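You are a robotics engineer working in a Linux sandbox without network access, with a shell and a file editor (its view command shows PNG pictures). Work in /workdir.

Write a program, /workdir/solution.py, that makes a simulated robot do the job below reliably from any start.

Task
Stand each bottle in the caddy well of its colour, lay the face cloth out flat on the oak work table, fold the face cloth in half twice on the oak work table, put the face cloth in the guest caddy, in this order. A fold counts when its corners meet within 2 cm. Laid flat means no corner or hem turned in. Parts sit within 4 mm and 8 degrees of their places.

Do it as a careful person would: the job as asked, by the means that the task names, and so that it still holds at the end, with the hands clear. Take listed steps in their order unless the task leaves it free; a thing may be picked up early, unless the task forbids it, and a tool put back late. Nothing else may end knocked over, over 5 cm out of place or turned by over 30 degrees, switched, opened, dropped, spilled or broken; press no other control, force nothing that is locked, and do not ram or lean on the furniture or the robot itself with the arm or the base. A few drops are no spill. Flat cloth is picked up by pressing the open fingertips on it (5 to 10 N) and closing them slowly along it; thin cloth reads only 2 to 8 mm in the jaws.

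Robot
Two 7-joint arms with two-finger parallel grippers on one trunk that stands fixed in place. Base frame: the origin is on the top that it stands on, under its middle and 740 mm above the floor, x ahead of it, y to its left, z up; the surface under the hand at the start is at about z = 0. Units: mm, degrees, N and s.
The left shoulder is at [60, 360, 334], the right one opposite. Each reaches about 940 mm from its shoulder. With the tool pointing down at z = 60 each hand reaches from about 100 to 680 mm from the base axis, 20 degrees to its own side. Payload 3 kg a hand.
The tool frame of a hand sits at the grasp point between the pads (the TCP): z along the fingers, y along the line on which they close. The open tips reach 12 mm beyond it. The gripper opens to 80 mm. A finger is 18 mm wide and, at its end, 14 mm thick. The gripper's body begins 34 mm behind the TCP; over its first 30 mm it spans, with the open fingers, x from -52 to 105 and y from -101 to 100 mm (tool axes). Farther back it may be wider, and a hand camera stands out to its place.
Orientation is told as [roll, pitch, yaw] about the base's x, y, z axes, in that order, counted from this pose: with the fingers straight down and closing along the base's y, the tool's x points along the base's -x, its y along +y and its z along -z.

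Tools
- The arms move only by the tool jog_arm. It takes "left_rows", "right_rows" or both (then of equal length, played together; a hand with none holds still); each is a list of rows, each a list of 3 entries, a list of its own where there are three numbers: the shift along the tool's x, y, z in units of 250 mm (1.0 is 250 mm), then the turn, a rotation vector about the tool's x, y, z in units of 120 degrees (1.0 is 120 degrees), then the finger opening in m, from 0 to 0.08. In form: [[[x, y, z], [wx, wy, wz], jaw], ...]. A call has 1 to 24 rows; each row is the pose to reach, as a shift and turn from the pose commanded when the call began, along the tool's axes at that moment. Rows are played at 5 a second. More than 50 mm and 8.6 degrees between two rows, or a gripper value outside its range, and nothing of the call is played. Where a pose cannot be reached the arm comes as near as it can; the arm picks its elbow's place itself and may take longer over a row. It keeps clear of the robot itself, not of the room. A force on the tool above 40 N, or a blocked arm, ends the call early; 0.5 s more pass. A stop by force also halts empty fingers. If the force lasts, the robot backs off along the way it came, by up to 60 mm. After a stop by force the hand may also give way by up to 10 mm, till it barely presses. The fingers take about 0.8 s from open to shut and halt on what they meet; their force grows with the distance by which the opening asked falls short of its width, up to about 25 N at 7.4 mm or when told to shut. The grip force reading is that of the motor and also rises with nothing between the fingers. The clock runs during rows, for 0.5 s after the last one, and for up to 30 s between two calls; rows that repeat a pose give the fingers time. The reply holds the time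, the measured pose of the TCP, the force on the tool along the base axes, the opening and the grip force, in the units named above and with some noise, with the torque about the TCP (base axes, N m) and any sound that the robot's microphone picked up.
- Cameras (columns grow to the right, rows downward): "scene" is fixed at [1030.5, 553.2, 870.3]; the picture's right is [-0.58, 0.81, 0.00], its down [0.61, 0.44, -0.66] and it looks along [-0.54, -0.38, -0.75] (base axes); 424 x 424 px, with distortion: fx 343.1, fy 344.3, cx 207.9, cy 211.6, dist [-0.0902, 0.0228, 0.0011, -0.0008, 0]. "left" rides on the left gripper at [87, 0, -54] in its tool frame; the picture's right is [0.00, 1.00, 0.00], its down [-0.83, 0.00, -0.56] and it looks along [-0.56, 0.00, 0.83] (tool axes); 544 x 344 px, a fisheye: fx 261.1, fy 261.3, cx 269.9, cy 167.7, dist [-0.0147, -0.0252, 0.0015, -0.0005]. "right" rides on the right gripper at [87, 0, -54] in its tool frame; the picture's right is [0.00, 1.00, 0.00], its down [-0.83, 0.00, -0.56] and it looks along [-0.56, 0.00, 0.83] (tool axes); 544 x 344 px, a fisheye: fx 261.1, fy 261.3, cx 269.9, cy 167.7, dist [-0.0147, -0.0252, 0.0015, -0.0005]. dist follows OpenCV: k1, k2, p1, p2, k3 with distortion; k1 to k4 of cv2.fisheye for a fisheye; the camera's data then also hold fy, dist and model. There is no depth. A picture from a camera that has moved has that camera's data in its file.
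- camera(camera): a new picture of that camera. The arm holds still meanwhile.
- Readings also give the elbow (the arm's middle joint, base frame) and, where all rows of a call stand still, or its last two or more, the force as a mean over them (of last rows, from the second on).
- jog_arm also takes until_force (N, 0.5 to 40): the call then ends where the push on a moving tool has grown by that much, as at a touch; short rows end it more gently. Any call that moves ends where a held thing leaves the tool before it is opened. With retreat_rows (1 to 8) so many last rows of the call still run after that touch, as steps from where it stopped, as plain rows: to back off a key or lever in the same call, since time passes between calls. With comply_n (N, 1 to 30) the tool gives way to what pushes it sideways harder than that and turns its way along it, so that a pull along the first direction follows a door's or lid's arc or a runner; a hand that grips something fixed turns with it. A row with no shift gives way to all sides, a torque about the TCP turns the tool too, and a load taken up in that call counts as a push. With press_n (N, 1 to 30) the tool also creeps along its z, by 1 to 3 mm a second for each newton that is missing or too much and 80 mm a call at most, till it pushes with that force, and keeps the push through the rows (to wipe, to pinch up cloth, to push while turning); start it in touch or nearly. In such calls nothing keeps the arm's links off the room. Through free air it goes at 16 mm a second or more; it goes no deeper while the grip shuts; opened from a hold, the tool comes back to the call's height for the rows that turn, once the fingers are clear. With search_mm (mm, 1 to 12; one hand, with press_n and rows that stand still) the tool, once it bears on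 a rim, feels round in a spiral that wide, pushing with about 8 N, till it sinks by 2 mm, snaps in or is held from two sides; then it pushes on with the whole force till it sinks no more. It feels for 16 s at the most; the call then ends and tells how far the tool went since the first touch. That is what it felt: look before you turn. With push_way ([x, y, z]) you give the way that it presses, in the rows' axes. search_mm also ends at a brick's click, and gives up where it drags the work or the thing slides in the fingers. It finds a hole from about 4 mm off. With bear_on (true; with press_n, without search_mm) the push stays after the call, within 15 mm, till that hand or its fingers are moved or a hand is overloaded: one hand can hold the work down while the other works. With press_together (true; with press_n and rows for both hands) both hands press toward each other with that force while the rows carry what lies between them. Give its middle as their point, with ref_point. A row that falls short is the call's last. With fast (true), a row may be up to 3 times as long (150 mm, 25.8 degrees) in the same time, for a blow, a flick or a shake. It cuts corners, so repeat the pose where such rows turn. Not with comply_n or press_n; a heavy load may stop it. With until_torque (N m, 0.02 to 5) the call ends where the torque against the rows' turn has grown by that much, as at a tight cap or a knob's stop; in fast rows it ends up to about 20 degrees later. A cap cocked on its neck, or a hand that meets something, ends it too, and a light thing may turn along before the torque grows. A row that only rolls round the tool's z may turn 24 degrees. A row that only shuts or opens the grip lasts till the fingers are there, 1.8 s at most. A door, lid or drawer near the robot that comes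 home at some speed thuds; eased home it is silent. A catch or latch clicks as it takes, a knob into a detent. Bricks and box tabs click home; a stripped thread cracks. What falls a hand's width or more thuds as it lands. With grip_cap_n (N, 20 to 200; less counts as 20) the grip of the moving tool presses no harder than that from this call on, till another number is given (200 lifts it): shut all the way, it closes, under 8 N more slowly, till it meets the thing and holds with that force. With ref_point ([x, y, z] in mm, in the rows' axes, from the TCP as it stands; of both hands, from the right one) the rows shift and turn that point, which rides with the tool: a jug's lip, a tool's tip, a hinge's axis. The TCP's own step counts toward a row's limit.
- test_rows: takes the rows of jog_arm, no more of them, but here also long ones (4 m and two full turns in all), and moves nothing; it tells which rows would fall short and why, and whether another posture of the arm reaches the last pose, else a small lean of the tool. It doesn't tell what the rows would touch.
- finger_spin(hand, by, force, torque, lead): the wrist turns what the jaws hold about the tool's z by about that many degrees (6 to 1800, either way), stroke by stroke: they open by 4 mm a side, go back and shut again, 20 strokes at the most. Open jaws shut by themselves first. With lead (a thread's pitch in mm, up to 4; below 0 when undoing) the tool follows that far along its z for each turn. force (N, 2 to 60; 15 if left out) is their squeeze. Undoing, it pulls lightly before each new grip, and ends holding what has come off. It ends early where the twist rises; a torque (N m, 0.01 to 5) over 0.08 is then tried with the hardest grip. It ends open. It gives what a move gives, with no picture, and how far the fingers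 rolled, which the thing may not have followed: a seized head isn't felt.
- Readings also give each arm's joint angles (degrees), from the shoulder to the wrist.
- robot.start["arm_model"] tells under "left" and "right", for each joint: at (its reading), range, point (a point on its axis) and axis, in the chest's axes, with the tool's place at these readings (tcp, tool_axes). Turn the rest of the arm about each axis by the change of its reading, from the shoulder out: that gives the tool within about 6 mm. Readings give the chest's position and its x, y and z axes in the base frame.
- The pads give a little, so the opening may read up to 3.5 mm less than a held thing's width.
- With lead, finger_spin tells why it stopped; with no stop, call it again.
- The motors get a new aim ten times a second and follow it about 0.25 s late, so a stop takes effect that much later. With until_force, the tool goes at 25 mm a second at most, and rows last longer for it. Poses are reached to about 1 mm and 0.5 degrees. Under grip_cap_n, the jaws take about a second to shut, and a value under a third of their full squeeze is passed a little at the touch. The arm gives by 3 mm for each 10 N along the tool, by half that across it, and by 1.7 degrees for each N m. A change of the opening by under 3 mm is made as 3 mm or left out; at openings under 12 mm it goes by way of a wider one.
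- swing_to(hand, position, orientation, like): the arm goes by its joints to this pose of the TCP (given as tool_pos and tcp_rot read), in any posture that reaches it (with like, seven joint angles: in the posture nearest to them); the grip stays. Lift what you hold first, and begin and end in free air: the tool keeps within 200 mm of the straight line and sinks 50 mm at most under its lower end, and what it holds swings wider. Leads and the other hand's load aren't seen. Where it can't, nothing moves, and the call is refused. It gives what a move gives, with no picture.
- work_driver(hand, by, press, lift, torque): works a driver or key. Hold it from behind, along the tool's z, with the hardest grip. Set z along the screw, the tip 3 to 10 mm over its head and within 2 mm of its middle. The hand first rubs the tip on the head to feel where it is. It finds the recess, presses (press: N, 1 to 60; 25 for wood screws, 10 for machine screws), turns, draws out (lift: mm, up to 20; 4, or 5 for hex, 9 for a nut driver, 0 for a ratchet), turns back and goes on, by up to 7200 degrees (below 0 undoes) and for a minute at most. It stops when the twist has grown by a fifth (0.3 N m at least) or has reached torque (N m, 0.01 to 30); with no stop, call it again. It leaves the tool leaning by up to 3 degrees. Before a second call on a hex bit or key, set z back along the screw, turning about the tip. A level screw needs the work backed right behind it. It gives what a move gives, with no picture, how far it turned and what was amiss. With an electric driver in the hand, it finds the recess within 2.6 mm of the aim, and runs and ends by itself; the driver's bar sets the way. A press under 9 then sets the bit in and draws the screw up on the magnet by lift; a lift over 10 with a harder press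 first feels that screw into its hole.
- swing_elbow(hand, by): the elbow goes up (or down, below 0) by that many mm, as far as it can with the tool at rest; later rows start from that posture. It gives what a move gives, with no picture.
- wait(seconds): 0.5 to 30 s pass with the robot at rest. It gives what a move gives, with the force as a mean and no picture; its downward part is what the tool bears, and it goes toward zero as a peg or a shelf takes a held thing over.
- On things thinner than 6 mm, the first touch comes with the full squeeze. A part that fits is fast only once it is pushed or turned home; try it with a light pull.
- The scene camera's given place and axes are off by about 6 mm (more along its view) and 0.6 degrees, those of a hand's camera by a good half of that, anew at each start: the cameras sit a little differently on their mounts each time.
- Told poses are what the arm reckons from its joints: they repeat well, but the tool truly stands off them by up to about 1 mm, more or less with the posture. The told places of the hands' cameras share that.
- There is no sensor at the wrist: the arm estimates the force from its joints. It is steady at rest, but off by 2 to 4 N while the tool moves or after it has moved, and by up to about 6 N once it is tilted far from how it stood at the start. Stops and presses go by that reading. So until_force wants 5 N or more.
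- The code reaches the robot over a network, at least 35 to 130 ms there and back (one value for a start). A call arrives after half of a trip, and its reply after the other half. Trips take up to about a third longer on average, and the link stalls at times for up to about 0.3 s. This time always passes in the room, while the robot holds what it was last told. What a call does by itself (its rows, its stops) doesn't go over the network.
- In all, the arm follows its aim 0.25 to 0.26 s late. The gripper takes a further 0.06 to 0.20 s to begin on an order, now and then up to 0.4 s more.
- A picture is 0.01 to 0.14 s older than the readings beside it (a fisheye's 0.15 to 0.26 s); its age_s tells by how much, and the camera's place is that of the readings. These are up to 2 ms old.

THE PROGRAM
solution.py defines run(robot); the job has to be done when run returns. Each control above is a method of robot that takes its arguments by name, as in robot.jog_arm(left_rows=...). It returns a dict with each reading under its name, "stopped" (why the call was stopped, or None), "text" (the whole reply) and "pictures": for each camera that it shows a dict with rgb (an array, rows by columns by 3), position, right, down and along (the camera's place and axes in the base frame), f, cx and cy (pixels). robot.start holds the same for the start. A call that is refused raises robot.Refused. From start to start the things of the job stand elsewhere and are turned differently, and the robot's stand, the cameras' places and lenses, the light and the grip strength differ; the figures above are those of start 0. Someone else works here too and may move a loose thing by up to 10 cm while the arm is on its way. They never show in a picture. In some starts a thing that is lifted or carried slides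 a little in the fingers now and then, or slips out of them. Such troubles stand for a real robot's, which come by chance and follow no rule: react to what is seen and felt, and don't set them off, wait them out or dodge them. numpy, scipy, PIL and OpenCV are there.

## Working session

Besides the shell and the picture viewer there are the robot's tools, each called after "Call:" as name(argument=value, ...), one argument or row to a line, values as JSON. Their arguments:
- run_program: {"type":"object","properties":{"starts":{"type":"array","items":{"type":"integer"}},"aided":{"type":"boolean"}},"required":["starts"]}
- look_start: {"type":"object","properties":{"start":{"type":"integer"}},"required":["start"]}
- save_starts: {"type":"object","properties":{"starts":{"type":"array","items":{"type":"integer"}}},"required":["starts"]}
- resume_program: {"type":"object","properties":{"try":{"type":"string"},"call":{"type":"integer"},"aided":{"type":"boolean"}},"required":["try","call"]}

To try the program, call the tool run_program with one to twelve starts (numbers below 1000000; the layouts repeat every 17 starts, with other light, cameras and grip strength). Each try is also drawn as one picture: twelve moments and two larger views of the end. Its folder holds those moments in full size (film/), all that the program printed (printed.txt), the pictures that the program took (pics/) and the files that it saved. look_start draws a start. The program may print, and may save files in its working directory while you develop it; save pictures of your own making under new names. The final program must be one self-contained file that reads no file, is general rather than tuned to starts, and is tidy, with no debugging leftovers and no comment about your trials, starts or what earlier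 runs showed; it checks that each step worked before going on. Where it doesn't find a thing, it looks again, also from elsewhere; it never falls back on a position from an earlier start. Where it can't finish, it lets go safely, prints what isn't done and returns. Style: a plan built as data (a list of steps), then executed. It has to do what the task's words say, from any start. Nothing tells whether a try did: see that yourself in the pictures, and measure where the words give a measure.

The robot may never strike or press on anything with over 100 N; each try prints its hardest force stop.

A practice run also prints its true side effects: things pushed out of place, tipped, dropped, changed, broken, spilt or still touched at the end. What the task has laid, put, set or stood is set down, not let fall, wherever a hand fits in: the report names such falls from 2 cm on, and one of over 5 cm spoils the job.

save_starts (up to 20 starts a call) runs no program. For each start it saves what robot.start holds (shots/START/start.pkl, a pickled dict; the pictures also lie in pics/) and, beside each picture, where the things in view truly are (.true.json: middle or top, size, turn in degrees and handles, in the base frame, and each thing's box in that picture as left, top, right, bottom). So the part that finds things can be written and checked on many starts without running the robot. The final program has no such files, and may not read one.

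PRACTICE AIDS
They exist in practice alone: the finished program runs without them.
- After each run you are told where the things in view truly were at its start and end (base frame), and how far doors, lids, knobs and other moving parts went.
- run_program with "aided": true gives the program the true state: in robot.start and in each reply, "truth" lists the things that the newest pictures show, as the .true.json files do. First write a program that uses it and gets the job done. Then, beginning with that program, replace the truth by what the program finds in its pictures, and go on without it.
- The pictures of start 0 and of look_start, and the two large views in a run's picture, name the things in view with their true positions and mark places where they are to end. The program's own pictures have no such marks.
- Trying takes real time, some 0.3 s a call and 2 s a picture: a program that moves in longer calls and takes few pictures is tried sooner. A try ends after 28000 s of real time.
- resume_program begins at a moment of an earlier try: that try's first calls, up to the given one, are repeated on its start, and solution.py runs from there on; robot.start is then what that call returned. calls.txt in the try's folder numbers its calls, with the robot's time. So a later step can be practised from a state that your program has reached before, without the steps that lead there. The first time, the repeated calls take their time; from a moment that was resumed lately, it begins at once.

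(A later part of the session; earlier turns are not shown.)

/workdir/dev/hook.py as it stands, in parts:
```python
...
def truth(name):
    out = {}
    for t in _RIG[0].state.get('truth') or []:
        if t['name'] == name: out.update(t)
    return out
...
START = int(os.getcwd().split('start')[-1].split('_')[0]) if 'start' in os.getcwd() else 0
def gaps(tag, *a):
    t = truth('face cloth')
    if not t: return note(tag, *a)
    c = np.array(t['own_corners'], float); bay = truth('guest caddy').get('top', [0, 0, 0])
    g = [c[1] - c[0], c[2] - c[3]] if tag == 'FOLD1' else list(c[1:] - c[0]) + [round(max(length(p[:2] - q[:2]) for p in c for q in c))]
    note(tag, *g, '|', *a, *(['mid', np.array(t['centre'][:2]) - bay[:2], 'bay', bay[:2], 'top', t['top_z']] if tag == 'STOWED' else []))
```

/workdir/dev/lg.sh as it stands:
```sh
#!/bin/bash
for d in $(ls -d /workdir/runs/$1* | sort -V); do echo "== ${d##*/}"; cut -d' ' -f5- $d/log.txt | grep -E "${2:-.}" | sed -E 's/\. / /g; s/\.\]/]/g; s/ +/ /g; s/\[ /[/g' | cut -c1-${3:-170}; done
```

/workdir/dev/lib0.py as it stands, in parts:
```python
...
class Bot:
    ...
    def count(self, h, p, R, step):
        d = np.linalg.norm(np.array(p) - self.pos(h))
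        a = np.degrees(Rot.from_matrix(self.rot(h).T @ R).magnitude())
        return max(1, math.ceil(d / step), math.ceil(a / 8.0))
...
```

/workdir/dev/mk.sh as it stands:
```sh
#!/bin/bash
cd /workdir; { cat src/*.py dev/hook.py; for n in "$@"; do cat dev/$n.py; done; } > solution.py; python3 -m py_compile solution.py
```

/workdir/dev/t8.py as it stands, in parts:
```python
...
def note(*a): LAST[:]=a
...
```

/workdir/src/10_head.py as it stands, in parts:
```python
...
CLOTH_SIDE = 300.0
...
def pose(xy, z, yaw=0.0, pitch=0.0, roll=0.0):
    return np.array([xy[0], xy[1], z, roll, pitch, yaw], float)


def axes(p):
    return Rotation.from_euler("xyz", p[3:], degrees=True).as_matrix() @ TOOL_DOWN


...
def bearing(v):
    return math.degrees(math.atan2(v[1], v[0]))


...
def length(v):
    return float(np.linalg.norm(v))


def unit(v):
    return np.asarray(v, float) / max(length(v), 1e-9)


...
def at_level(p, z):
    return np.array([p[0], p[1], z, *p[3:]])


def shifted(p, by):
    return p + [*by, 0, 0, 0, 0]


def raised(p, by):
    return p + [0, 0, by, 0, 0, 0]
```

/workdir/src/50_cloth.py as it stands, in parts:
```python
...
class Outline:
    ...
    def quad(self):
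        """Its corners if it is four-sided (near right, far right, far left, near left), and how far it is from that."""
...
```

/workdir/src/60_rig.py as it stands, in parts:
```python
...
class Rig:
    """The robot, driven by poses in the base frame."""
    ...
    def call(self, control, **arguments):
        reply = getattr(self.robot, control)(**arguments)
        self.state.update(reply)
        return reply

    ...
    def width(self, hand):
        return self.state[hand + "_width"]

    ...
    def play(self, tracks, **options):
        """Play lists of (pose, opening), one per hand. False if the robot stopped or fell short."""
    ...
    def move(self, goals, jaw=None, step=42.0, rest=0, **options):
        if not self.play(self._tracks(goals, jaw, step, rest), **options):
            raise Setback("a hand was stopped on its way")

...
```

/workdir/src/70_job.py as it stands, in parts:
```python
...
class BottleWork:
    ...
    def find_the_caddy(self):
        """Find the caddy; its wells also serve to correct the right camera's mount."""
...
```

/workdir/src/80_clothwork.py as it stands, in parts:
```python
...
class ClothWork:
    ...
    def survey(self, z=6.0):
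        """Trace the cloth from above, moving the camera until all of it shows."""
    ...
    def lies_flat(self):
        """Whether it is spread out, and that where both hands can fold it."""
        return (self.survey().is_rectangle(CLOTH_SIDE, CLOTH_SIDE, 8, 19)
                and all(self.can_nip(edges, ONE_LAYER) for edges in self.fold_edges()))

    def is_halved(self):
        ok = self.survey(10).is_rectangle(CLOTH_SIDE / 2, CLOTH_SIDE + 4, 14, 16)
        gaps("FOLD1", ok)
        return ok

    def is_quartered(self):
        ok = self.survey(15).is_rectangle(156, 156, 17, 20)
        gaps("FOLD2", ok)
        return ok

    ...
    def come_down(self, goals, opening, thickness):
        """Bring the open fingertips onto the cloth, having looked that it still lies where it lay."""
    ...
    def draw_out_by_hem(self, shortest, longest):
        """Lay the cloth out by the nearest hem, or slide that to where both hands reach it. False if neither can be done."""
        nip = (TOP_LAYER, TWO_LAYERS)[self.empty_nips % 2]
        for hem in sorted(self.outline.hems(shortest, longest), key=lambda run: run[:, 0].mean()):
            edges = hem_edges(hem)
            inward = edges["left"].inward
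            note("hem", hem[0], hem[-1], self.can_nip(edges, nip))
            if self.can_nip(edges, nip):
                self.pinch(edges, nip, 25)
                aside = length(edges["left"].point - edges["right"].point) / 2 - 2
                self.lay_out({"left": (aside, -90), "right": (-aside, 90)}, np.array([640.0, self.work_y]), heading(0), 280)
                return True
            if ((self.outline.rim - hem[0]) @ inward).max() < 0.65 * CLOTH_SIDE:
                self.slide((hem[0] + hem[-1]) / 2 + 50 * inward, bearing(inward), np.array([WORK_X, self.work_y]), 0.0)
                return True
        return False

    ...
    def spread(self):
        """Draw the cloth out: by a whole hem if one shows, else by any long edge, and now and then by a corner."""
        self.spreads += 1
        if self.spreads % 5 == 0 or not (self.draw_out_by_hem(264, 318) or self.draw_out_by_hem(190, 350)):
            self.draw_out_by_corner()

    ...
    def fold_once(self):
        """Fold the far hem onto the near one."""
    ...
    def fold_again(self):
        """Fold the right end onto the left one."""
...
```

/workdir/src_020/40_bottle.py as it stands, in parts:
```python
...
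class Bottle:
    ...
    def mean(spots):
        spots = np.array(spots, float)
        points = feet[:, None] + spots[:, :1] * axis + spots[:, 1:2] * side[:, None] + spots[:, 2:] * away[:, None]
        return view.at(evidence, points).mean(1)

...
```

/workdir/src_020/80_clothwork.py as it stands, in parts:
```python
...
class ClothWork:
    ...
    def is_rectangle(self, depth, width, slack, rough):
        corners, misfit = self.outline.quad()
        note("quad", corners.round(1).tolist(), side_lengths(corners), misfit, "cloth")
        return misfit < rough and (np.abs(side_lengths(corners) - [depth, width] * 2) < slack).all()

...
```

Call:
run_program(
  starts=[204,205,206,207,208,209],
  aided=true,
)

```text
start 204: the program ran to its end; ended at 423 s after 211 calls; force stops 0; side effects: none; picture: runs/021_start204/film.png
truly, at the start (base frame, mm): after sun bottle middle [363.0, 375.0, 44.0], turned -102.0 degrees; bath foam bottle middle [443.0, 255.0, 44.0], turned -93.0 degrees; hand wash bottle middle [504.0, 411.0, 39.0], turned 60.0 degrees; bath salts bottle middle [363.0, 255.0, 37.0], turned -75.0 degrees; shampoo bottle middle [403.0, 315.0, 44.0], turned -66.0 degrees; face cloth middle [416.0, -17.0, 12.0], its own corners [[471.0, 97.0, 3.0], [387.0, 151.0, 3.0], [327.0, -131.0, 10.0], [445.0, -185.0, 3.0]], 43% lying open; oak work table top [353.0, 0.0, 0.0], turned -90.0 degrees; guest caddy top [340.0, -325.0, 5.0], turned -90.0 degrees; toiletries tray middle [403.0, 315.0, 6.0], turned -90.0 degrees
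truly, at the end (base frame, mm): after sun bottle middle [497.0, -238.0, 44.0], turned 172.0 degrees; bath foam bottle middle [496.0, -282.0, 44.0], turned -93.0 degrees; hand wash bottle middle [497.0, -326.0, 44.0], turned 24.0 degrees; bath salts bottle middle [496.0, -370.0, 37.0], turned -77.0 degrees; shampoo bottle middle [497.0, -414.0, 44.0], turned -61.0 degrees; face cloth middle [337.0, -320.0, 19.0], its own corners [[404.0, -228.0, 8.0], [404.0, -259.0, 15.0], [421.0, -268.0, 9.0], [406.0, -257.0, 26.0]], 29% lying open; oak work table top [353.0, 0.0, 0.0], turned -90.0 degrees; guest caddy top [340.0, -325.0, 5.0], turned -90.0 degrees; guest caddy middle [378.0, -325.0, 14.0], turned -90.0 degrees; yellow t-shirt middle [641.0, -371.0, 32.0], its own corners (two of the hem, then the upper outer ends) [[562.0, -376.0, 1.0], [634.0, -367.0, 1.0], [690.0, -469.0, 1.0], [586.0, -294.0, 1.0]], the middle of its top edge [725.0, -393.0, 5.0], 20% lying open; toiletries tray middle [403.0, 315.0, 6.0], turned -90.0 degrees
stand bottle 3 of 5 in its well: it slipped out of the fingers
The job is done.

start 205: the program ran to its end; ended at 395 s after 189 calls; force stops 0; side effects: none; picture: runs/021_start205/film.png
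truly, at the start (base frame, mm): after sun bottle middle [333.0, 292.0, 44.0], turned -104.0 degrees; bath foam bottle middle [408.0, 169.0, 44.0], turned -95.0 degrees; hand wash bottle middle [413.0, 289.0, 44.0], turned -86.0 degrees; bath salts bottle middle [328.0, 172.0, 37.0], turned -77.0 degrees; shampoo bottle middle [371.0, 231.0, 44.0], turned -68.0 degrees; face cloth middle [306.0, -154.0, 14.0], its own corners [[365.0, -41.0, 3.0], [281.0, 13.0, 3.0], [215.0, -264.0, 11.0], [313.0, -313.0, 35.0]], 41% lying open; oak work table top [303.0, -100.0, 0.0], turned -90.0 degrees; guest caddy top [291.0, -425.0, 5.0], turned -90.0 degrees; toiletries tray middle [371.0, 231.0, 6.0], turned -92.0 degrees; yellow t-shirt middle [591.0, -471.0, 32.0], its own corners (two of the hem, then the upper outer ends) [[512.0, -475.0, 1.0], [584.0, -467.0, 1.0], [640.0, -569.0, 1.0], [536.0, -394.0, 1.0]], the middle of its top edge [675.0, -493.0, 5.0], 20% lying open
truly, at the end (base frame, mm): after sun bottle middle [446.0, -338.0, 44.0], turned -104.0 degrees; bath foam bottle middle [447.0, -382.0, 44.0], turned -96.0 degrees; hand wash bottle middle [447.0, -426.0, 44.0], turned -68.0 degrees; bath salts bottle middle [447.0, -470.0, 37.0], turned -80.0 degrees; shampoo bottle middle [446.0, -514.0, 44.0], turned -68.0 degrees; face cloth middle [286.0, -423.0, 19.0], its own corners [[361.0, -354.0, 13.0], [344.0, -345.0, 10.0], [356.0, -353.0, 25.0], [367.0, -360.0, 18.0]], 27% lying open; oak work table top [303.0, -100.0, 0.0], turned -90.0 degrees; guest caddy top [291.0, -425.0, 5.0], turned -90.0 degrees; guest caddy middle [328.0, -425.0, 14.0], turned -90.0 degrees; yellow t-shirt middle [591.0, -471.0, 32.0], its own corners (two of the hem,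 then the upper outer ends) [[512.0, -475.0, 1.0], [584.0, -467.0, 1.0], [640.0, -569.0, 1.0], [536.0, -394.0, 1.0]], the middle of its top edge [675.0, -493.0, 5.0], 20% lying open
stand bottle 5 of 5 in its well: it slipped out of the fingers
The job is done.

start 206: the program ran to its end; ended at 507 s after 238 calls; force stops 0; side effects: none; picture: runs/021_start206/film.png
truly, at the start (base frame, mm): after sun bottle middle [377.0, 324.0, 44.0], turned -103.0 degrees; bath foam bottle middle [455.0, 202.0, 44.0], turned -94.0 degrees; hand wash bottle middle [481.0, 394.0, 39.0], turned -160.0 degrees; bath salts bottle middle [375.0, 204.0, 37.0], turned -76.0 degrees; shampoo bottle middle [416.0, 263.0, 44.0], turned -67.0 degrees; face cloth middle [364.0, -104.0, 14.0], its own corners [[428.0, 6.0, 3.0], [347.0, 65.0, 3.0], [267.0, -209.0, 11.0], [363.0, -264.0, 36.0]], 42% lying open; oak work table top [353.0, -50.0, 0.0], turned -90.0 degrees; guest caddy top [340.0, -375.0, 5.0], turned -90.0 degrees; toiletries tray middle [416.0, 263.0, 6.0], turned -91.0 degrees; guest caddy middle [378.0, -375.0, 14.0], turned -90.0 degrees; yellow t-shirt middle [641.0, -421.0, 32.0], its own corners (two of the hem, then the upper outer ends) [[562.0, -426.0, 1.0], [634.0, -417.0, 1.0], [690.0, -519.0, 1.0], [586.0, -344.0, 1.0]], the middle of its top edge [725.0, -443.0, 5.0], 20% lying open
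truly, at the end (base frame, mm): after sun bottle middle [497.0, -288.0, 44.0], turned -47.0 degrees; bath foam bottle middle [497.0, -332.0, 44.0], turned -99.0 degrees; hand wash bottle middle [496.0, -376.0, 44.0], turned 161.0 degrees; bath salts bottle middle [497.0, -420.0, 37.0], turned -76.0 degrees; shampoo bottle middle [497.0, -465.0, 44.0], turned -66.0 degrees; face cloth middle [337.0, -374.0, 20.0], its own corners [[403.0, -306.0, 12.0], [388.0, -291.0, 11.0], [403.0, -300.0, 25.0], [412.0, -306.0, 16.0]], 27% lying open; oak work table top [353.0, -50.0, 0.0], turned -90.0 degrees; guest caddy top [341.0, -376.0, 5.0], turned -90.0 degrees; guest caddy middle [379.0, -376.0, 14.0], turned -90.0 degrees; yellow t-shirt middle [641.0, -421.0, 32.0], its own corners (two of the hem, then the upper outer ends) [[562.0, -426.0, 1.0], [634.0, -417.0, 1.0], [690.0, -519.0, 1.0], [586.0, -344.0, 1.0]], the middle of its top edge [725.0, -443.0, 5.0], 20% lying open
stand bottle 2 of 5 in its well: it slipped out of the fingers
stand bottle 4 of 5 in its well: it slipped out of the fingers
The job is done.

start 207: the program ran to its end; ended at 439 s after 201 calls; force stops 0; side effects: none; picture: runs/021_start207/film.png
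truly, at the start (base frame, mm): after sun bottle middle [311.0, 320.0, 44.0], turned -100.0 degrees; bath foam bottle middle [396.0, 204.0, 44.0], turned -91.0 degrees; hand wash bottle middle [405.0, 411.0, 39.0], turned -153.0 degrees; bath salts bottle middle [316.0, 200.0, 37.0], turned -73.0 degrees; shampoo bottle middle [354.0, 262.0, 44.0], turned -64.0 degrees; face cloth middle [315.0, -39.0, 12.0], its own corners [[377.0, 72.0, 3.0], [297.0, 131.0, 3.0], [218.0, -146.0, 10.0], [332.0, -209.0, 3.0]], 42% lying open; oak work table top [303.0, -50.0, 0.0], turned -90.0 degrees; guest caddy top [291.0, -375.0, 5.0], turned -90.0 degrees; toiletries tray middle [354.0, 262.0, 6.0], turned -88.0 degrees; yellow t-shirt middle [591.0, -421.0, 32.0], its own corners (two of the hem, then the upper outer ends) [[512.0, -425.0, 1.0], [584.0, -417.0, 1.0], [640.0, -519.0, 1.0], [536.0, -344.0, 1.0]], the middle of its top edge [675.0, -443.0, 5.0], 20% lying open
truly, at the end (base frame, mm): after sun bottle middle [449.0, -291.0, 44.0], turned -100.0 degrees; bath foam bottle middle [447.0, -333.0, 44.0], turned -95.0 degrees; hand wash bottle middle [447.0, -379.0, 44.0], turned 168.0 degrees; bath salts bottle middle [447.0, -422.0, 37.0], turned -79.0 degrees; shampoo bottle middle [446.0, -466.0, 44.0], turned -63.0 degrees; face cloth middle [289.0, -373.0, 20.0], its own corners [[360.0, -313.0, 13.0], [348.0, -295.0, 8.0], [360.0, -308.0, 26.0], [373.0, -315.0, 18.0]], 26% lying open; oak work table top [303.0, -50.0, 0.0], turned -90.0 degrees; guest caddy top [291.0, -376.0, 5.0], turned -91.0 degrees; guest caddy middle [329.0, -376.0, 14.0], turned -91.0 degrees; yellow t-shirt middle [591.0, -421.0, 32.0], its own corners (two of the hem, then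 the upper outer ends) [[512.0, -425.0, 1.0], [584.0, -417.0, 1.0], [640.0, -519.0, 1.0], [536.0, -344.0, 1.0]], the middle of its top edge [675.0, -443.0, 5.0], 20% lying open
stand bottle 2 of 5 in its well: it slipped out of the fingers
The job is done.

start 208: the program ran to its end; ended at 389 s after 187 calls; force stops 0; side effects: none; picture: runs/021_start208/film.png
truly, at the start (base frame, mm): after sun bottle middle [363.0, 275.0, 44.0], turned -102.0 degrees; bath foam bottle middle [443.0, 155.0, 44.0], turned -93.0 degrees; hand wash bottle middle [462.0, 367.0, 39.0], turned -19.0 degrees; bath salts bottle middle [363.0, 155.0, 37.0], turned -75.0 degrees; shampoo bottle middle [403.0, 215.0, 44.0], turned -66.0 degrees; face cloth middle [411.0, -97.0, 12.0], its own corners [[455.0, 22.0, 3.0], [367.0, 68.0, 3.0], [332.0, -218.0, 10.0], [455.0, -262.0, 3.0]], 43% lying open; oak work table top [353.0, -100.0, 0.0], turned -90.0 degrees; guest caddy top [341.0, -425.0, 5.0], turned -90.0 degrees; toiletries tray middle [403.0, 215.0, 6.0], turned -90.0 degrees
truly, at the end (base frame, mm): after sun bottle middle [497.0, -338.0, 44.0], turned -101.0 degrees; bath foam bottle middle [497.0, -382.0, 44.0], turned -93.0 degrees; hand wash bottle middle [497.0, -425.0, 44.0], turned -47.0 degrees; bath salts bottle middle [497.0, -470.0, 37.0], turned -75.0 degrees; shampoo bottle middle [496.0, -514.0, 44.0], turned -66.0 degrees; face cloth middle [336.0, -418.0, 19.0], its own corners [[400.0, -350.0, 13.0], [384.0, -320.0, 9.0], [405.0, -350.0, 26.0], [416.0, -354.0, 20.0]], 29% lying open; oak work table top [353.0, -100.0, 0.0], turned -90.0 degrees; guest caddy top [341.0, -425.0, 5.0], turned -90.0 degrees; guest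 caddy middle [378.0, -425.0, 14.0], turned -90.0 degrees; yellow t-shirt middle [641.0, -471.0, 32.0], its own corners (two of the hem, then the upper outer ends) [[562.0, -475.0, 1.0], [634.0, -467.0, 1.0], [690.0, -569.0, 1.0], [586.0, -394.0, 1.0]], the middle of its top edge [725.0, -493.0, 5.0], 20% lying open
The job is done.

start 209: the program ran to its end; ended at 414 s after 188 calls; force stops 0; side effects: none; picture: runs/021_start209/film.png
truly, at the start (base frame, mm): after sun bottle middle [371.0, 324.0, 44.0], turned -102.0 degrees; bath foam bottle middle [452.0, 205.0, 44.0], turned -93.0 degrees; hand wash bottle middle [440.0, 418.0, 39.0], turned 127.0 degrees; bath salts bottle middle [372.0, 204.0, 37.0], turned -75.0 degrees; shampoo bottle middle [411.0, 264.0, 44.0], turned -66.0 degrees; face cloth middle [344.0, -18.0, 12.0], its own corners [[411.0, 89.0, 3.0], [333.0, 152.0, 3.0], [242.0, -121.0, 10.0], [354.0, -189.0, 3.0]], 43% lying open; oak work table top [353.0, -50.0, 0.0], turned -90.0 degrees; guest caddy top [340.0, -375.0, 5.0], turned -90.0 degrees; toiletries tray middle [411.0, 264.0, 6.0], turned -90.0 degrees
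truly, at the end (base frame, mm): after sun bottle middle [496.0, -291.0, 44.0], turned -101.0 degrees; bath foam bottle middle [496.0, -333.0, 44.0], turned -94.0 degrees; hand wash bottle middle [495.0, -378.0, 44.0], turned 86.0 degrees; bath salts bottle middle [495.0, -422.0, 37.0], turned -75.0 degrees; shampoo bottle middle [495.0, -465.0, 44.0], turned -66.0 degrees; face cloth middle [337.0, -373.0, 19.0], its own corners [[411.0, -306.0, 14.0], [395.0, -285.0, 10.0], [411.0, -309.0, 27.0], [419.0, -314.0, 19.0]], 28% lying open; oak work table top [353.0, -50.0, 0.0], turned -90.0 degrees; guest caddy top [339.0, -376.0, 5.0], turned -91.0 degrees; guest caddy middle [377.0, -376.0, 14.0], turned -91.0 degrees; yellow t-shirt middle [641.0, -421.0, 32.0], its own corners (two of the hem, then the upper outer ends) [[562.0, -426.0, 1.0], [634.0, -417.0, 1.0], [690.0, -519.0, 1.0], [586.0, -344.0, 1.0]], the middle of its top edge [725.0, -443.0, 5.0], 20% lying open
The job is done.
```

```bash
cd /workdir; dev/lg.sh 021 "FOLD|STOWED|nip|SETBACK|AGAIN|left the tool|slide" 200
```

```text
== 021_start204
! jog_arm ['stopped in row 4 (right hand): the held thing left the tool; the commanded pose is now the measured one'] 
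SETBACK stand bottle 3 of 5 in its well it slipped out of the fingers 
AGAIN stand bottle 3 of 5 in its well 
AGAIN stand bottle 4 of 5 in its well 
AGAIN stand bottle 4 of 5 in its well 
AGAIN stand bottle 5 of 5 in its well 
nip [(20.3, 11.4), (16.2, 4.8)] 
nip [(16.2, 6.0), (17.8, 4.0)] 
FOLD1 [-1 1 13] [6 3 13] | True 
nip [(17.7, 8.4)] 
FOLD2 [-1 1 7] [9 19 3] [-1 4 18] 21 | True 
slide left [445.65 118.73 20 0 0 -5.34] [340.09 -87 20 0 0 -90.1 ] 
FOLD2 [1 0 7] [19 -9 3] [3 -1 18] 21 | True 
nip [(24.5, 13.2)] 
STOWED [0 -31 7] [17 -40 1] [2 -29 18] 43 | True [1.68 8.53] mid [-3 5] bay [340.0, -325.0] top 43.0 
== 021_start205
! jog_arm ['stopped in row 16 (right hand): the held thing left the tool; the commanded pose is now the measured one'] 
SETBACK stand bottle 5 of 5 in its well it slipped out of the fingers 
AGAIN stand bottle 5 of 5 in its well 
slide left [296.43 -138.34 20 0 0 -13.31] [420 -75.84 20 0 0 0 ] 
AGAIN lay the cloth out flat 
nip [(20.2, 4.3), (15.9, 2.6)] 
AGAIN lay the cloth out flat 
nip [(15.9, 4.6), (16.7, 4.6)] 
nip [(15.1, 6.3), (15.8, 7.3)] 
FOLD1 [11 -5 -11] [0 -11 -6] | True 
nip [(16.4, 9.6)] 
FOLD2 [12 -6 -7] [-1 -5 11] [4 5 6] 14 | True 
slide left [443.2 11.12 20 0 0 1.45] [289.91 -185.84 20 0 0 -89.91] 
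FOLD2 [-5 -13 -6] [-5 0 12] [5 -5 6] 14 | True 
nip [(23.1, 11.9)] 
STOWED [-17 9 -3] [-5 1 12] [6 -6 5] 27 | True [-2.43 3.17] mid [-5 2] bay [291.0, -425.0] top 53.0 
== 021_start206
! jog_arm ['stopped in row 4 (right hand): the held thing left the tool; the commanded pose is now the measured one'] 
SETBACK stand bottle 2 of 5 in its well it slipped out of the fingers 
AGAIN stand bottle 2 of 5 in its well 
! jog_arm ['stopped in row 4 (right hand): the held thing left the tool; the commanded pose is now the measured one'] 
SETBACK stand bottle 4 of 5 in its well it slipped out of the fingers 
AGAIN stand bottle 4 of 5 in its well 
AGAIN stand bottle 4 of 5 in its well 
AGAIN stand bottle 4 of 5 in its well 
AGAIN stand bottle 5 of 5 in its well 
slide left [356.15 -87.19 20 0 0 -15.58] [420 -25.42 20 0 0 -0 ] 
AGAIN lay the cloth out flat 
nip [(20.3, 6.2), (16.0, 6.2)] 
AGAIN lay the cloth out flat 
nip [(16.8, 4.4), (16.6, 4.4)] 
nip [(15.7, 8.4), (16.0, 7.6)] 
FOLD1 [3 -3 -5] [0 -9 -7] | True 
nip [(17.0, 9.2)] 
FOLD2 [4 -3 -6] [-3 0 13] [0 9 5] 13 | True 
slide left [446.4 60.17 20 0 0 2.88] [341.38 -135.42 20 0 0 -89.82] 
FOLD2 [-3 -4 -6] [-1 4 14] [9 0 5] 13 | True 
nip [(23.8, 15.6)] 
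STOWED [-15 15 -1] [0 6 13] [9 0 4] 28 | True [-0.76 3.7 ] mid [-4 2] bay [341.0, -376.0] top 51.0 
== 021_start207
! jog_arm ['stopped in row 5 (right hand): the held thing left the tool; the commanded pose is now the measured one'] 
SETBACK stand bottle 2 of 5 in its well it slipped out of the fingers 
AGAIN stand bottle 2 of 5 in its well 
AGAIN stand bottle 5 of 5 in its well 
slide left [307.21 -22.74 20 0 0 -15.22] [420 -29.53 20 0 0 -0 ] 
AGAIN lay the cloth out flat 
nip [(20.4, 6.8), (15.6, 6.8)] 
AGAIN lay the cloth out flat 
nip [(15.8, 4.8), (15.8, 4.4)] 
nip [(15.4, 8.5), (15.3, 8.5)] 
FOLD1 [3 -3 -6] [0 -6 -6] | True 
nip [(16.8, 9.9)] 
FOLD2 [3 -3 -6] [-3 0 12] [1 14 6] 17 | True 
slide left [446.89 56.5 20 0 0 0.86] [291.77 -139.53 20 0 0 -89.74] 
FOLD2 [-3 -3 -6] [0 3 12] [14 0 5] 17 | True 
nip [(23.2, 15.6)] 
STOWED [-12 18 -5] [0 5 13] [13 -2 5] 32 | True [0.94 7.23] mid [-2 3] bay [291.0, -376.0] top 50.0 
== 021_start208
AGAIN stand bottle 5 of 5 in its well 
slide left [399.47 -80.51 20 0 0 -6.72] [420 -74.73 20 0 0 0 ] 
AGAIN lay the cloth out flat 
nip [(20.4, 5.9), (15.9, 8.4)] 
AGAIN lay the cloth out flat 
nip [(16.1, 4.5), (16.3, 5.9)] 
nip [(17.7, 4.2), (15.8, 8.0)] 
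FOLD1 [3 -5 -5] [0 -5 -6] | True 
nip [(17.1, 9.8)] 
FOLD2 [4 -5 -6] [-1 2 14] [0 13 10] 18 | True 
slide left [447.66 12.83 20 0 0 -1.5 ] [341.02 -184.73 20 0 0 -89.89] 
FOLD2 [-5 -4 -6] [1 1 13] [13 1 8] 19 | True 
nip [(23.5, 10.1)] 
STOWED [-16 30 -4] [5 0 13] [16 -4 7] 47 | True [-1.21 9.61] mid [-5 7] bay [341.0, -425.0] top 47.0 
== 021_start209
AGAIN stand bottle 5 of 5 in its well 
slide left [335.77 -1.58 20 0 0 -18 ] [420 -27.89 20 0 0 -0 ] 
AGAIN lay the cloth out flat 
nip [(20.7, 7.7), (15.7, 6.6)] 
AGAIN lay the cloth out flat 
! jog_arm ['stopped in row 11 (left hand): the held thing left the tool; the commanded pose is now the measured one'] 
nip [(16.3, 6.4), (16.8, 4.4)] 
nip [(16.4, 6.4), (15.8, 8.4)] 
FOLD1 [4 -6 -6] [-2 -9 -6] | True 
nip [(16.6, 11.7)] 
FOLD2 [4 -5 -6] [1 -1 13] [5 8 6] 13 | True 
slide left [442.6 52.07 20 0 0 1.99] [339.73 -137.89 20 0 0 -89.95] 
FOLD2 [-6 -5 -6] [-2 -1 14] [7 -6 6] 13 | True 
nip [(23.7, 12.1)] 
STOWED [-16 21 -4] [0 -3 13] [8 -8 5] 38 | True [0.79 5.96] mid [-2 3] bay [339.0, -376.0] top 45.0 
```

```bash
cd /workdir; dev/lg.sh 019 "FOLD2|STOWED|SLID|^\{|stow" 200 | head -60; cat dev/c2.py; cat dev/multi.py
```

```text
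== 019_start0
FOLD2 [-3 -1 11] [6 7 10] [1 -5 20] 13 | True 
SLID [-4 -1 11] [6 7 11] [0 -6 20] 14 | True 
STOWED [3 -3 13] [14 2 12] [5 -15 19] 19 | True [1.72 -9.28] was [340.56 -324.5 ] mid [0 -10] bay [340.0, -325.0] top 42.0 
== 019_start1
FOLD2 [-5 9 6] [1 18 6] [6 8 19] 18 | True 
SLID [-5 9 6] [1 18 6] [5 8 18] 18 | True 
STOWED [27 12 0] [31 25 0] [34 57 1] 66 | False [0.59 -27.75] was [290.73 -425.59] mid [0 -32] bay [291.0, -425.0] top 41.0 
== 019_start2
FOLD2 [0 1 9] [8 15 10] [9 3 20] 17 | True 
SLID [0 1 9] [8 15 9] [8 3 20] 17 | True 
STOWED [13 21 17] [24 33 12] [9 11 24] 41 | True [-2.43 -3.87] was [341.42 -376.41] mid [-3 -8] bay [340.0, -375.0] top 47.0 
== 019_start3
FOLD2 [5 6 3] [7 16 5] [5 8 18] 17 | True 
SLID [5 5 3] [6 16 5] [4 8 18] 17 | True 
STOWED [97 174 -5] [107 169 15] [11 94 23] 200 | False [17.54 49.07] was [291.24 -375.25] mid [15 41] bay [290.0, -375.0] top 47.0 
== 019_start4
FOLD2 [-3 4 8] [5 18 5] [7 9 19] 19 | True 
SLID [3 4 7] [18 -4 5] [7 -6 18] 18 | True 
STOWED [5 -2 8] [19 -10 4] [2 -7 20] 21 | True [1.12 9.2 ] was [340.44 -424.8 ] mid [-2 10] bay [340.0, -425.0] top 47.0 
== 019_start5
FOLD2 [0 5 6] [7 18 5] [10 10 20] 19 | True 
SLID [-1 -5 5] [-6 -18 5] [-10 -9 19] 19 | True 
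STOWED [-17 -152 -16] [-18 -164 -15] [-18 -151 -3] 165 | False [1.52 28.36] was [340.4 -375.04] mid [-1 24] bay [340.0, -375.0] top 50.0 
== 019_start6
FOLD2 [-5 0 9] [1 12 9] [-3 1 19] 13 | True 
SLID [-6 -1 9] [1 11 9] [-5 -2 20] 14 | True 
STOWED [1 2 13] [14 11 11] [1 -12 17] 26 | True [1.97 -7.94] was [340.69 -375.53] mid [0 -10] bay [340.0, -375.0] top 38.0 
== 019_start7
FOLD2 [1 4 5] [3 14 8] [2 6 19] 14 | True 
SLID [1 4 5] [3 14 8] [1 4 18] 14 | True 
STOWED [23 24 6] [26 54 0] [5 60 12] 60 | True [2.05 -7.9 ] was [290.68 -424.99] mid [-1 -12] bay [290.0, -425.0] top 47.0 
== 019_start8
FOLD2 [-3 4 7] [12 13 11] [14 9 20] 18 | True 
SLID [-3 4 7] [11 14 11] [13 9 20] 18 | True 
STOWED [5 25 1] [28 32 3] [33 25 15] 43 | True [8.61 3.89] was [341.58 -424.53] mid [8 2] bay [340.0, -425.0] top 39.0 
== 019_start9
FOLD2 [-4 6 11] [6 25 10] [21 13 20] 26 | True 
SLID [-4 5 11] [3 25 10] [19 15 19] 25 | True 
STOWED [-16 20 -1] [-26 38 26] [-20 10 35] 46 | True [-13.76 0.73] was [292.48 -425.32] mid [-14 -4] bay [291.0, -425.0] top 49.0 
== 019_start10
FOLD2 [-4 6 6] [-1 10 10] [-4 3 19] 10 | True 
SLID [5 5 6] [9 1 10] [0 5 19] 10 | True 
STOWED [8 -6 5] [13 -8 9] [-1 3 19] 18 | True [0.98 11.57] was [291.68 -424.94] mid [0 12] bay [290.0, -425.0] top 47.0 
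== 019_start11
FOLD2 [-3 9 5] [4 16 7] [7 11 19] 16 | True 
SLID [3 -9 6] [-4 -17 7] [-7 -10 18] 17 | True 
STOWED [8 -16 2] [4 -26 0] [3 -19 13] 26 | True [-1.98 9.16] was [290.31 -325.28] mid [0 10] bay [290.0, -325.0] top 35.0 
WORK_BESIDE = 315.0
def peek(r, tag, *a):
    r.call('camera', camera='right'); gaps(tag, *a)
def stow_x(self, turn, nip, path, roll=0, aside=0):
    rig, caddy = self.rig, self.bottles.caddy
    left = heading(caddy.yaw + 90)
    corners = self.outline.quad()[0]
    way = bearing(corners[1:3].sum(0) - corners[::3].sum(0))
    if turn == 180:
        self.slide(corners.mean(0), way, corners.mean(0) - (0, 60), way - 90, 30)
        corners = self.survey(15).quad()[0]; way = bearing(corners[1:3].sum(0) - corners[::3].sum(0)); turn = -90
    self.slide(corners.mean(0), way, caddy.bay + 240 * left, caddy.yaw + turn, 30)
    corners = self.survey(15).quad()[0]
    gaps("SLID", True)
    self.pinch({"right": Edge(corners[:2].mean(0) + aside * heading(caddy.yaw), left, caddy.yaw, 20)}, nip, 30)
    peek(rig, 'NIP')
    here = rig.pose("right")
    way = caddy.bay - corners.mean(0)
    def at(share, aside, z, r=0):
        return at_level(shifted(here, share * way + aside * left), z) + [0, 0, 0, r * roll, 0, 0]
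    rig.move({"right": [at(*p) for p in path[:2]]}, step=20, rest=2); peek(rig, 'HIGH'); rig.call('camera', camera='scene')
    rig.move({"right": [at(*p) for p in path[2:]]}, step=15, rest=2); peek(rig, 'IN')
    self.release({"right": -0.3 * left}, 53)
    self.outline.rim += way
    self.survey(20)
    ok = self.is_rectangle(CLOTH_SIDE / 2, CLOTH_SIDE / 2, 22)
    gaps("STOWED", ok, self.outline.middle - caddy.bay, 'was', caddy.bay)
LOW = [(0, -10, 80), (1, 70, 80), (1, 20, 60), (1, 5, 40)]
VAR = [(0, SPINE, [(0, 30, 140), (1, 75, 140), (1, 25, 90), (1, 5, 40)]),
       (0, SPINE, [(0, 50, 165), (1, 90, 165), (1, 80, 135), (1, 30, 90), (1, 5, 40)]),
       (0, SPINE, [(0, 70, 205), (1, 145, 205), (1, 135, 160), (1, 75, 125), (1, 28, 85), (1, 5, 40)]),
       (0, SPINE, [(0, 70, 205, 1), (1, 125, 205, 1), (1, 115, 160, 1), (1, 65, 125, 1), (1, 25, 85, 0.6), (1, 5, 40, 0)], 30),
       (-90, Nip(60, 5, 14, 1), LOW),
       (180, Nip(60, 5, 14, 1), LOW)]
def run(robot):
    rig = Rig(robot); job = BottleWork(rig); cloth = ClothWork(rig, job)
    job.find_the_caddy()
    cloth.spread(); cloth.fold_once(); cloth.fold_again()
    note('VAR', START % 6)
    stow_x(cloth, *VAR[START % 6])
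import sys, glob, os
from PIL import Image, ImageDraw
run, tags = sys.argv[1], sys.argv[2].split(',')
sc = float(sys.argv[3]) if len(sys.argv) > 3 else 0.75
ds = sorted(glob.glob(f'/workdir/runs/{run}*'), key=lambda d: int(d.split('start')[-1].split('_')[0]))
if len(sys.argv) > 4: ds = [d for d in ds if d.split('start')[-1] in sys.argv[4].split(',')]
w, h = int(480 * sc), int(344 * sc)
W = Image.new('RGB', (w * len(tags), h * len(ds)))
for i, d in enumerate(ds):
    for j, t in enumerate(tags):
        f = f'{d}/my_p{int(t):03d}.png'
        if not os.path.exists(f): continue
        im = Image.open(f)
        im = im.crop((32, 0, 512, 344)).resize((w, h), Image.LANCZOS) if im.width == 544 else im.resize((h, h))
        ImageDraw.Draw(im).text((3, 3), d.split('/')[-1] + ' ' + t, fill=(255, 255, 0))
        W.paste(im, (j * w, i * h))
W.save('/tmp/a.png')
```

```bash
cd /workdir; for s in 204 205 208; do grep -E "quad|hem|nip" runs/021_start$s/log.txt | head -8 | cut -c1-260; echo; done; grep -E "quad|hem|nip" runs/018_start11/log.txt | head -5 | cut -c1-260
```

```text
[278s w480 c152 p31] hem [385.49 149.64] [ 328.43 -129.63] True 
[299s w540 c158 p32] nip [(20.3, 11.4), (16.2, 4.8)] 
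[320s w595 c166 p33] quad [[356.3, -114.9], [657.1, -120.4], [672.0, 172.9], [374.4, 185.9]] [300.9  293.67 297.87 301.32] 13.1 cloth TRUE [[374, 185, 3], [668, 170, 10], [656, -121, 5], [355, -114, 3]] top 11.0 open 1.0
[333s w629 c172 p34] nip [(16.2, 6.0), (17.8, 4.0)] 
[349s w676 c178 p35] quad [[355.0, -112.1], [500.9, -129.3], [520.2, 177.0], [377.7, 190.2]] [146.91 306.91 143.18 303.18] 7.69 cloth TRUE [[377, 185, 3], [376, 186, 16], [360, -110, 16], [354, -113, 3]] top 21.0 open 0.52
[359s w698 c183 p36] nip [(17.7, 8.4)] 
[369s w721 c188 p37] quad [[367.1, 44.6], [510.7, 36.3], [529.8, 187.2], [375.0, 206.7]] [143.8  152.08 156.   162.29] 12.11 cloth TRUE [[376, 185, 3], [375, 186, 10], [385, 204, 6], [375, 189, 21]] top 37.0 open 0.27
[398s w781 c200 p40] quad [[268.0, -158.6], [421.5, -159.4], [419.8, -6.3], [259.9, -16.3]] [153.44 153.1  160.27 142.46] 12.69 cloth TRUE [[399, -8, 3], [400, -8, 10], [418, -17, 6], [402, -9, 21]] top 36.0 open 0.27

[189s w320 c106 p25] hem [280.48  11.43] [ 215.06 -265.09] False 
[212s w364 c116 p27] quad [[396.9, -210.9], [500.8, -262.7], [472.3, 42.9], [376.9, 53.5]] [116.06 306.93  95.98 265.15] 38.6 cloth TRUE [[470, 31, 3], [385, 74, 6], [359, -212, 11], [462, -255, 3]] top 30.0 open 0.43
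[212s w364 c116 p27] hem [384.69  72.9 ] [ 359.34 -212.06] True 
[230s w422 c122 p28] nip [(20.2, 4.3), (15.9, 2.6)] 
[252s w482 c130 p29] quad [[357.5, -215.7], [658.8, -219.8], [670.9, 71.0], [375.7, 85.6]] [301.36 291.1  295.58 301.87] 12.79 cloth TRUE [[377, 86, 3], [671, 72, 6], [659, -219, 4], [358, -213, 3]] top 12.0 open 1.0
[252s w482 c130 p29] hem [376.65  82.31] [ 360.24 -213.69] True 
[271s w538 c136 p30] nip [(15.9, 4.6), (16.7, 4.6)] 
[293s w596 c144 p31] quad [[375.0, -226.5], [673.7, -223.1], [674.1, 73.5], [376.5, 76.8]] [298.72 296.63 297.61 303.32] 11.9 cloth TRUE [[675, 74, 3], [378, 78, 4], [374, -224, 4], [668, -222, 15]] top 15.0 open 1.0

[185s w321 c104 p24] hem [366.38  65.92] [ 333.25 -215.25] False 
[207s w358 c114 p26] quad [[403.2, -209.7], [506.3, -255.8], [469.6, 42.1], [372.0, 41.3]] [112.98 300.18  97.55 252.93] 41.93 cloth TRUE [[467, 33, 3], [379, 72, 4], [360, -215, 11], [466, -252, 3]] top 29.0 open 0.42
[207s w358 c114 p26] hem [378.63  70.16] [ 362.97 -214.31] True 
[226s w422 c120 p27] nip [(20.4, 5.9), (15.9, 8.4)] 
[247s w491 c128 p28] quad [[367.2, -220.0], [665.8, -217.8], [672.9, 71.1], [377.7, 80.4]] [298.65 288.98 295.35 300.58] 11.97 cloth TRUE [[377, 80, 3], [671, 70, 7], [665, -217, 3], [366, -220, 3]] top 12.0 open 0.98
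[247s w491 c128 p28] hem [379.52  77.73] [ 369.63 -217.36] True 
[266s w550 c134 p29] nip [(16.1, 4.5), (16.3, 5.9)] 
[288s w605 c142 p30] quad [[376.5, -227.6], [675.4, -221.7], [675.8, 72.1], [378.8, 75.3]] [298.93 293.79 297.03 302.87] 12.44 cloth TRUE [[670, 71, 17], [379, 75, 3], [375, -227, 3], [670, -222, 14]] top 17.0 open 1.0

[228s w413 c130 p25] quad [[246.0, -137.5], [370.9, -248.2], [357.4, 165.3], [256.6, 37.9]] [166.92 413.69 162.43 175.68] 55.99 cloth TRUE [[367, 74, 3], [284, 128, 3], [222, -153, 10], [330, -206, 8]] top 32.0 open 0.42
[228s w413 c130 p25] hem [283.39 126.19] [ 222.64 -152.1 ] 2 False 
[252s w465 c140 p27] quad [[368.3, -113.3], [510.8, -167.8], [469.3, 117.4], [367.2, 204.2]] [152.57 288.23 133.99 317.44] 34.84 cloth TRUE [[465, 132, 3], [379, 172, 4], [358, -114, 11], [460, -153, 4]] top 29.0 open 0.42
[252s w465 c140 p27] hem [378.28 170.31] [ 358.61 -113.62] 2 True 
[271s w528 c146 p28] nip [(np.float64(20.7), 4.1), (np.float64(16.1), 6.6)] 
```

```bash
cd /workdir; dev/lg.sh 018 "SLID|STOWED|high" 200 | sed -E "s/\{.*'high'/high/" ; dev/lg.sh 020 "SLID|STOWED" 200; ls runs/021_start204/film | head -20
```

```text
== 018_start6
high: 70, 'back': 0, 'end': 0} 
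SLID [-7 3 6] [-2 7 9] [-9 -9 18] 17 | True 
STOWED [-4 -5 6] [5 -4 12] [-4 -24 18] 24 | True [-3.03 -20.01] mid [0 0] bay [337.0, -394.0] top 41.0 
== 018_start11
high: 140, 'back': 0, 'end': 0} 
SLID [-3 1 6] [-1 5 11] [-7 -10 19] 16 | True 
STOWED [3 1 8] [9 3 13] [0 -16 19] 21 | True [5.87 -24.45] mid [7 -8] bay [288.0, -342.0] top 45.0 
== 018_start12
high: 70, 'back': 0, 'end': 0} 
SLID [-8 5 7] [-1 10 8] [-5 -4 20] 15 | True 
STOWED [-3 -4 8] [3 4 10] [0 -18 20] 22 | True [-12.19 -21.72] mid [-7 -5] bay [286.0, -443.0] top 43.0 
== 018_start15
high: 90, 'back': 18, 'end': 0} 
SLID [0 4 6] [-2 10 11] [-7 -4 18] 15 | True 
STOWED [1 10 7] [-2 2 11] [-8 -12 19] 24 | True [-6.76 -30.29] mid [-3 -15] bay [288.0, -443.0] top 40.0 
== 018_start19
high: 70, 'back': 18, 'end': 0} 
SLID [-1 1 6] [0 6 11] [-5 -10 20] 17 | True 
STOWED [1 0 8] [6 4 11] [-2 -14 19] 20 | True [-3.56 -34.48] mid [1 -15] bay [338.0, -401.0] top 40.0 
== 018_start20
high: 90, 'back': 0, 'end': 0} 
SLID [-1 1 6] [-1 12 8] [-6 -3 19] 16 | True 
STOWED [3 -6 6] [2 2 10] [-6 -19 18] 22 | True [-6.77 -24.96] mid [-1 -8] bay [287.0, -396.0] top 41.0 
== 020_start18
== 020_start19
== 020_start20
== 020_start21
== 020_start22
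== 020_start23
00_0s.png
01_31s.png
02_48s.png
03_73s.png
04_98s.png
05_121s.png
06_154s.png
07_184s.png
08_235s.png
09_299s.png
10_352s.png
11_423s.png
```

```bash
cd /workdir; python3 -c "
import cv2,numpy as np,glob,re
rows=[]
for s in (204,208,205):
    d=f'runs/021_start{s}'
    fs=sorted(glob.glob(d+'/my_p*.png'))[-3:]
    rows.append(np.hstack([cv2.resize(cv2.imread(f)[20:280,130:410],None,fx=1.5,fy=1.5,interpolation=cv2.INTER_CUBIC) for f in fs]))
cv2.imwrite('pics/tmp.png',np.vstack(rows))"
```

```text
(no output)
```

View /workdir/pics/tmp.png

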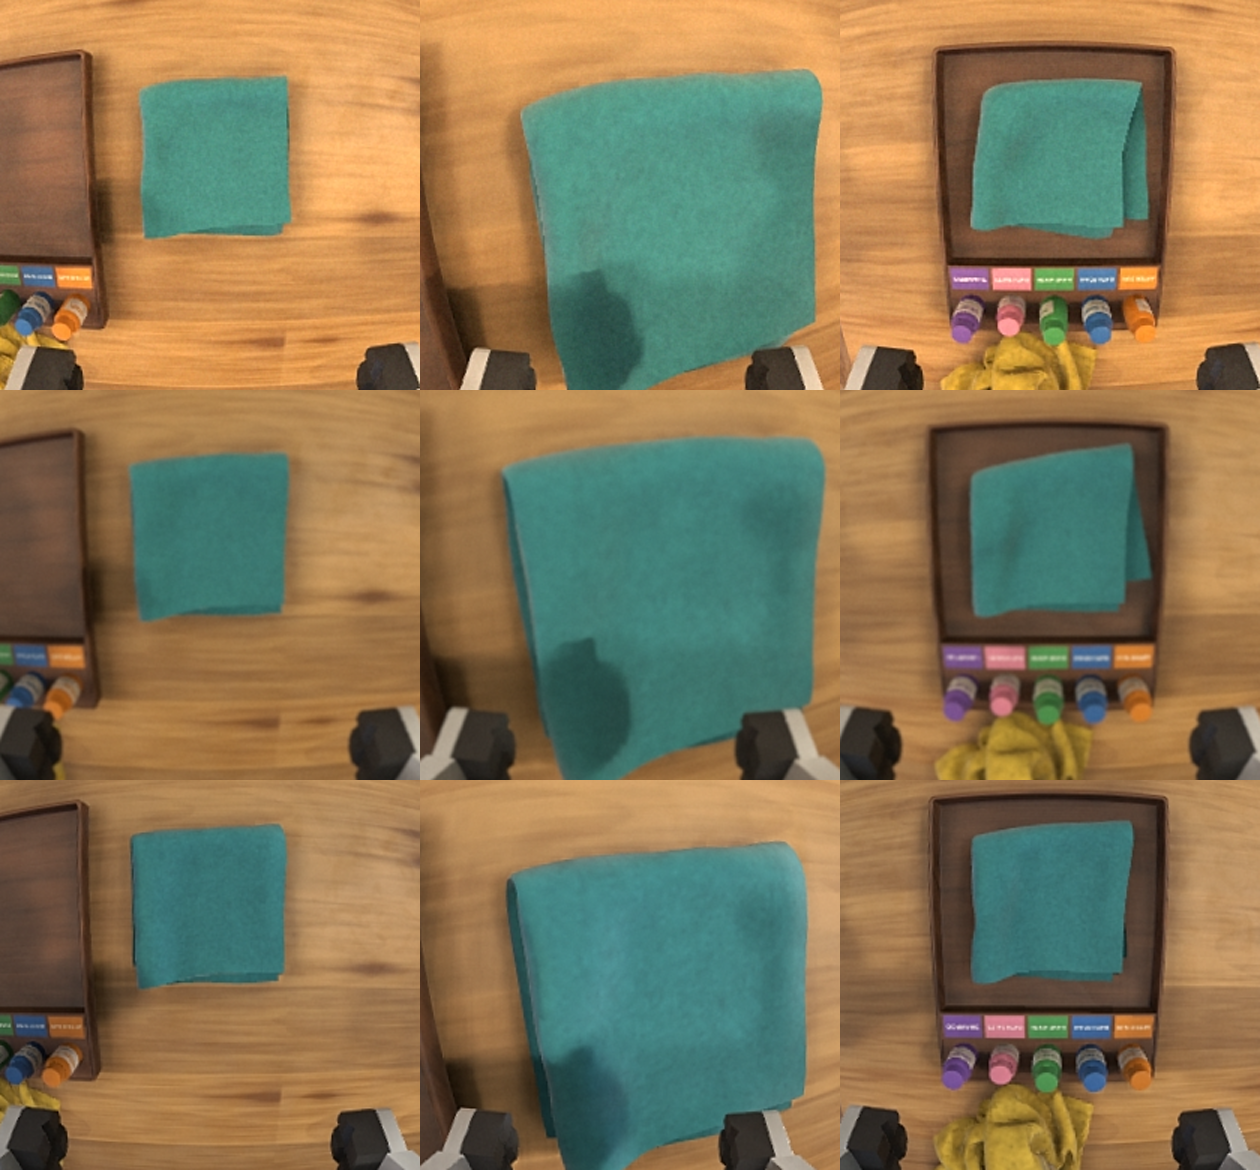

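```bash
cd /workdir; python3 - <<'E'
def sub(f, a, b):
    s=open(f).read(); assert s.count(a)==1, (f,a,s.count(a)); open(f,'w').write(s.replace(a,b))
f='src/80_clothwork.py'
sub(f,'''                aside = length(edges["left"].point - edges["right"].point) / 2 - 2
''','''                span = length(hem[-1] - hem[0])
                aside = (CLOTH_SIDE if abs(span - CLOTH_SIDE) < 36 else span) / 2 - 20
''')
sub(f,'is_rectangle(CLOTH_SIDE, CLOTH_SIDE, 8, 19)','is_rectangle(CLOTH_SIDE, CLOTH_SIDE, 13, 19)')
E
cat > dev/s1.py <<'E'
WORK_BESIDE = 315.0
def peek(r, tag, *a, cam='left'):
    r.call('camera', camera=cam); gaps(tag, *a)
def own(): return np.array(truth('face cloth')['own_corners'], float)
def prepare(robot):
    rig = Rig(robot); job = BottleWork(rig); cloth = ClothWork(rig, job)
    job.find_the_caddy(); cloth.survey()
    for _ in range(5):
        cloth.spread()
        if cloth.lies_flat(): break
    cloth.fold_once(); cloth.is_halved(); cloth.fold_again(); cloth.is_quartered()
    return rig, job, cloth
def straddle(self, depth, advance, pitch, press):
    rig = self.rig
    corners = self.outline.quad()[0]
    k = np.linalg.norm(corners - own()[:, :2].mean(0), axis=1).argmin()
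    d = unit(corners.mean(0) - corners[k]); yaw = bearing(d)
    goal = pose(corners[k] + depth * d, 0, yaw, pitch); goal[:2] -= 12 * axes(goal)[:2, 2]
    self.come_down({'left': goal}, 80, 14)
    before = own()[:, :2].mean(0); z0 = rig.pose('left')[2]
    openings = [80] * 3 + list(np.arange(76, 13, -4)) + [0] * 3
    here = rig.pose('left')
    rig.play({'left': [(shifted(here, advance * (80 - max(o, 14)) / 66 * d), o) for o in openings]}, press_n=press)
    rig.call('camera', camera='left')
    gaps('NIP', 'z', z0, rig.pose('left')[2], 'w', rig.width('left'), 'tipdepth', (rig.pose('left')[:2] - own()[:, :2]) @ d)
    return corners, d, yaw
def run(robot):
    rig, job, cloth = prepare(robot)
    V = [(26, 0, 0, 5), (26, 15, 0, 5), (32, 0, 0, 5), (40, 0, 0, 7), (26, 10, 20, 5), (26, 10, -20, 5)][START % 6]
    note('VAR', V)
    for cycle in range(3):
        corners, d, yaw = straddle(cloth, *V)
        here = rig.pose('left')
        if rig.width('left') > 3:
            try:
                rig.move({'left': [at_level(shifted(here, 20 * d), 90), at_level(shifted(here, 150 * d), 200), at_level(shifted(here, 175 * d), 260)]}, step=20, rest=3)
                peek(rig, 'HANG'); rig.call('camera', camera='scene')
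                rig.move({'left': [at_level(shifted(here, a * d), z) for a, z in ((185, 205), (170, 185), (125, 150), (70, 100), (20, 50), (0, 26))]}, step=15, rest=2)
            except Setback as e: note('SETBACK', e)
        peek(rig, 'LAID')
        rig.play({'left': [(rig.pose('left'), o) for o in (25, 40, 55, 70, 80, 80)]})
        rig.move({'left': raised(rig.pose('left'), 80)}, step=20)
        cloth.is_quartered()
E
dev/mk.sh s1
```

```text
(no output)
```

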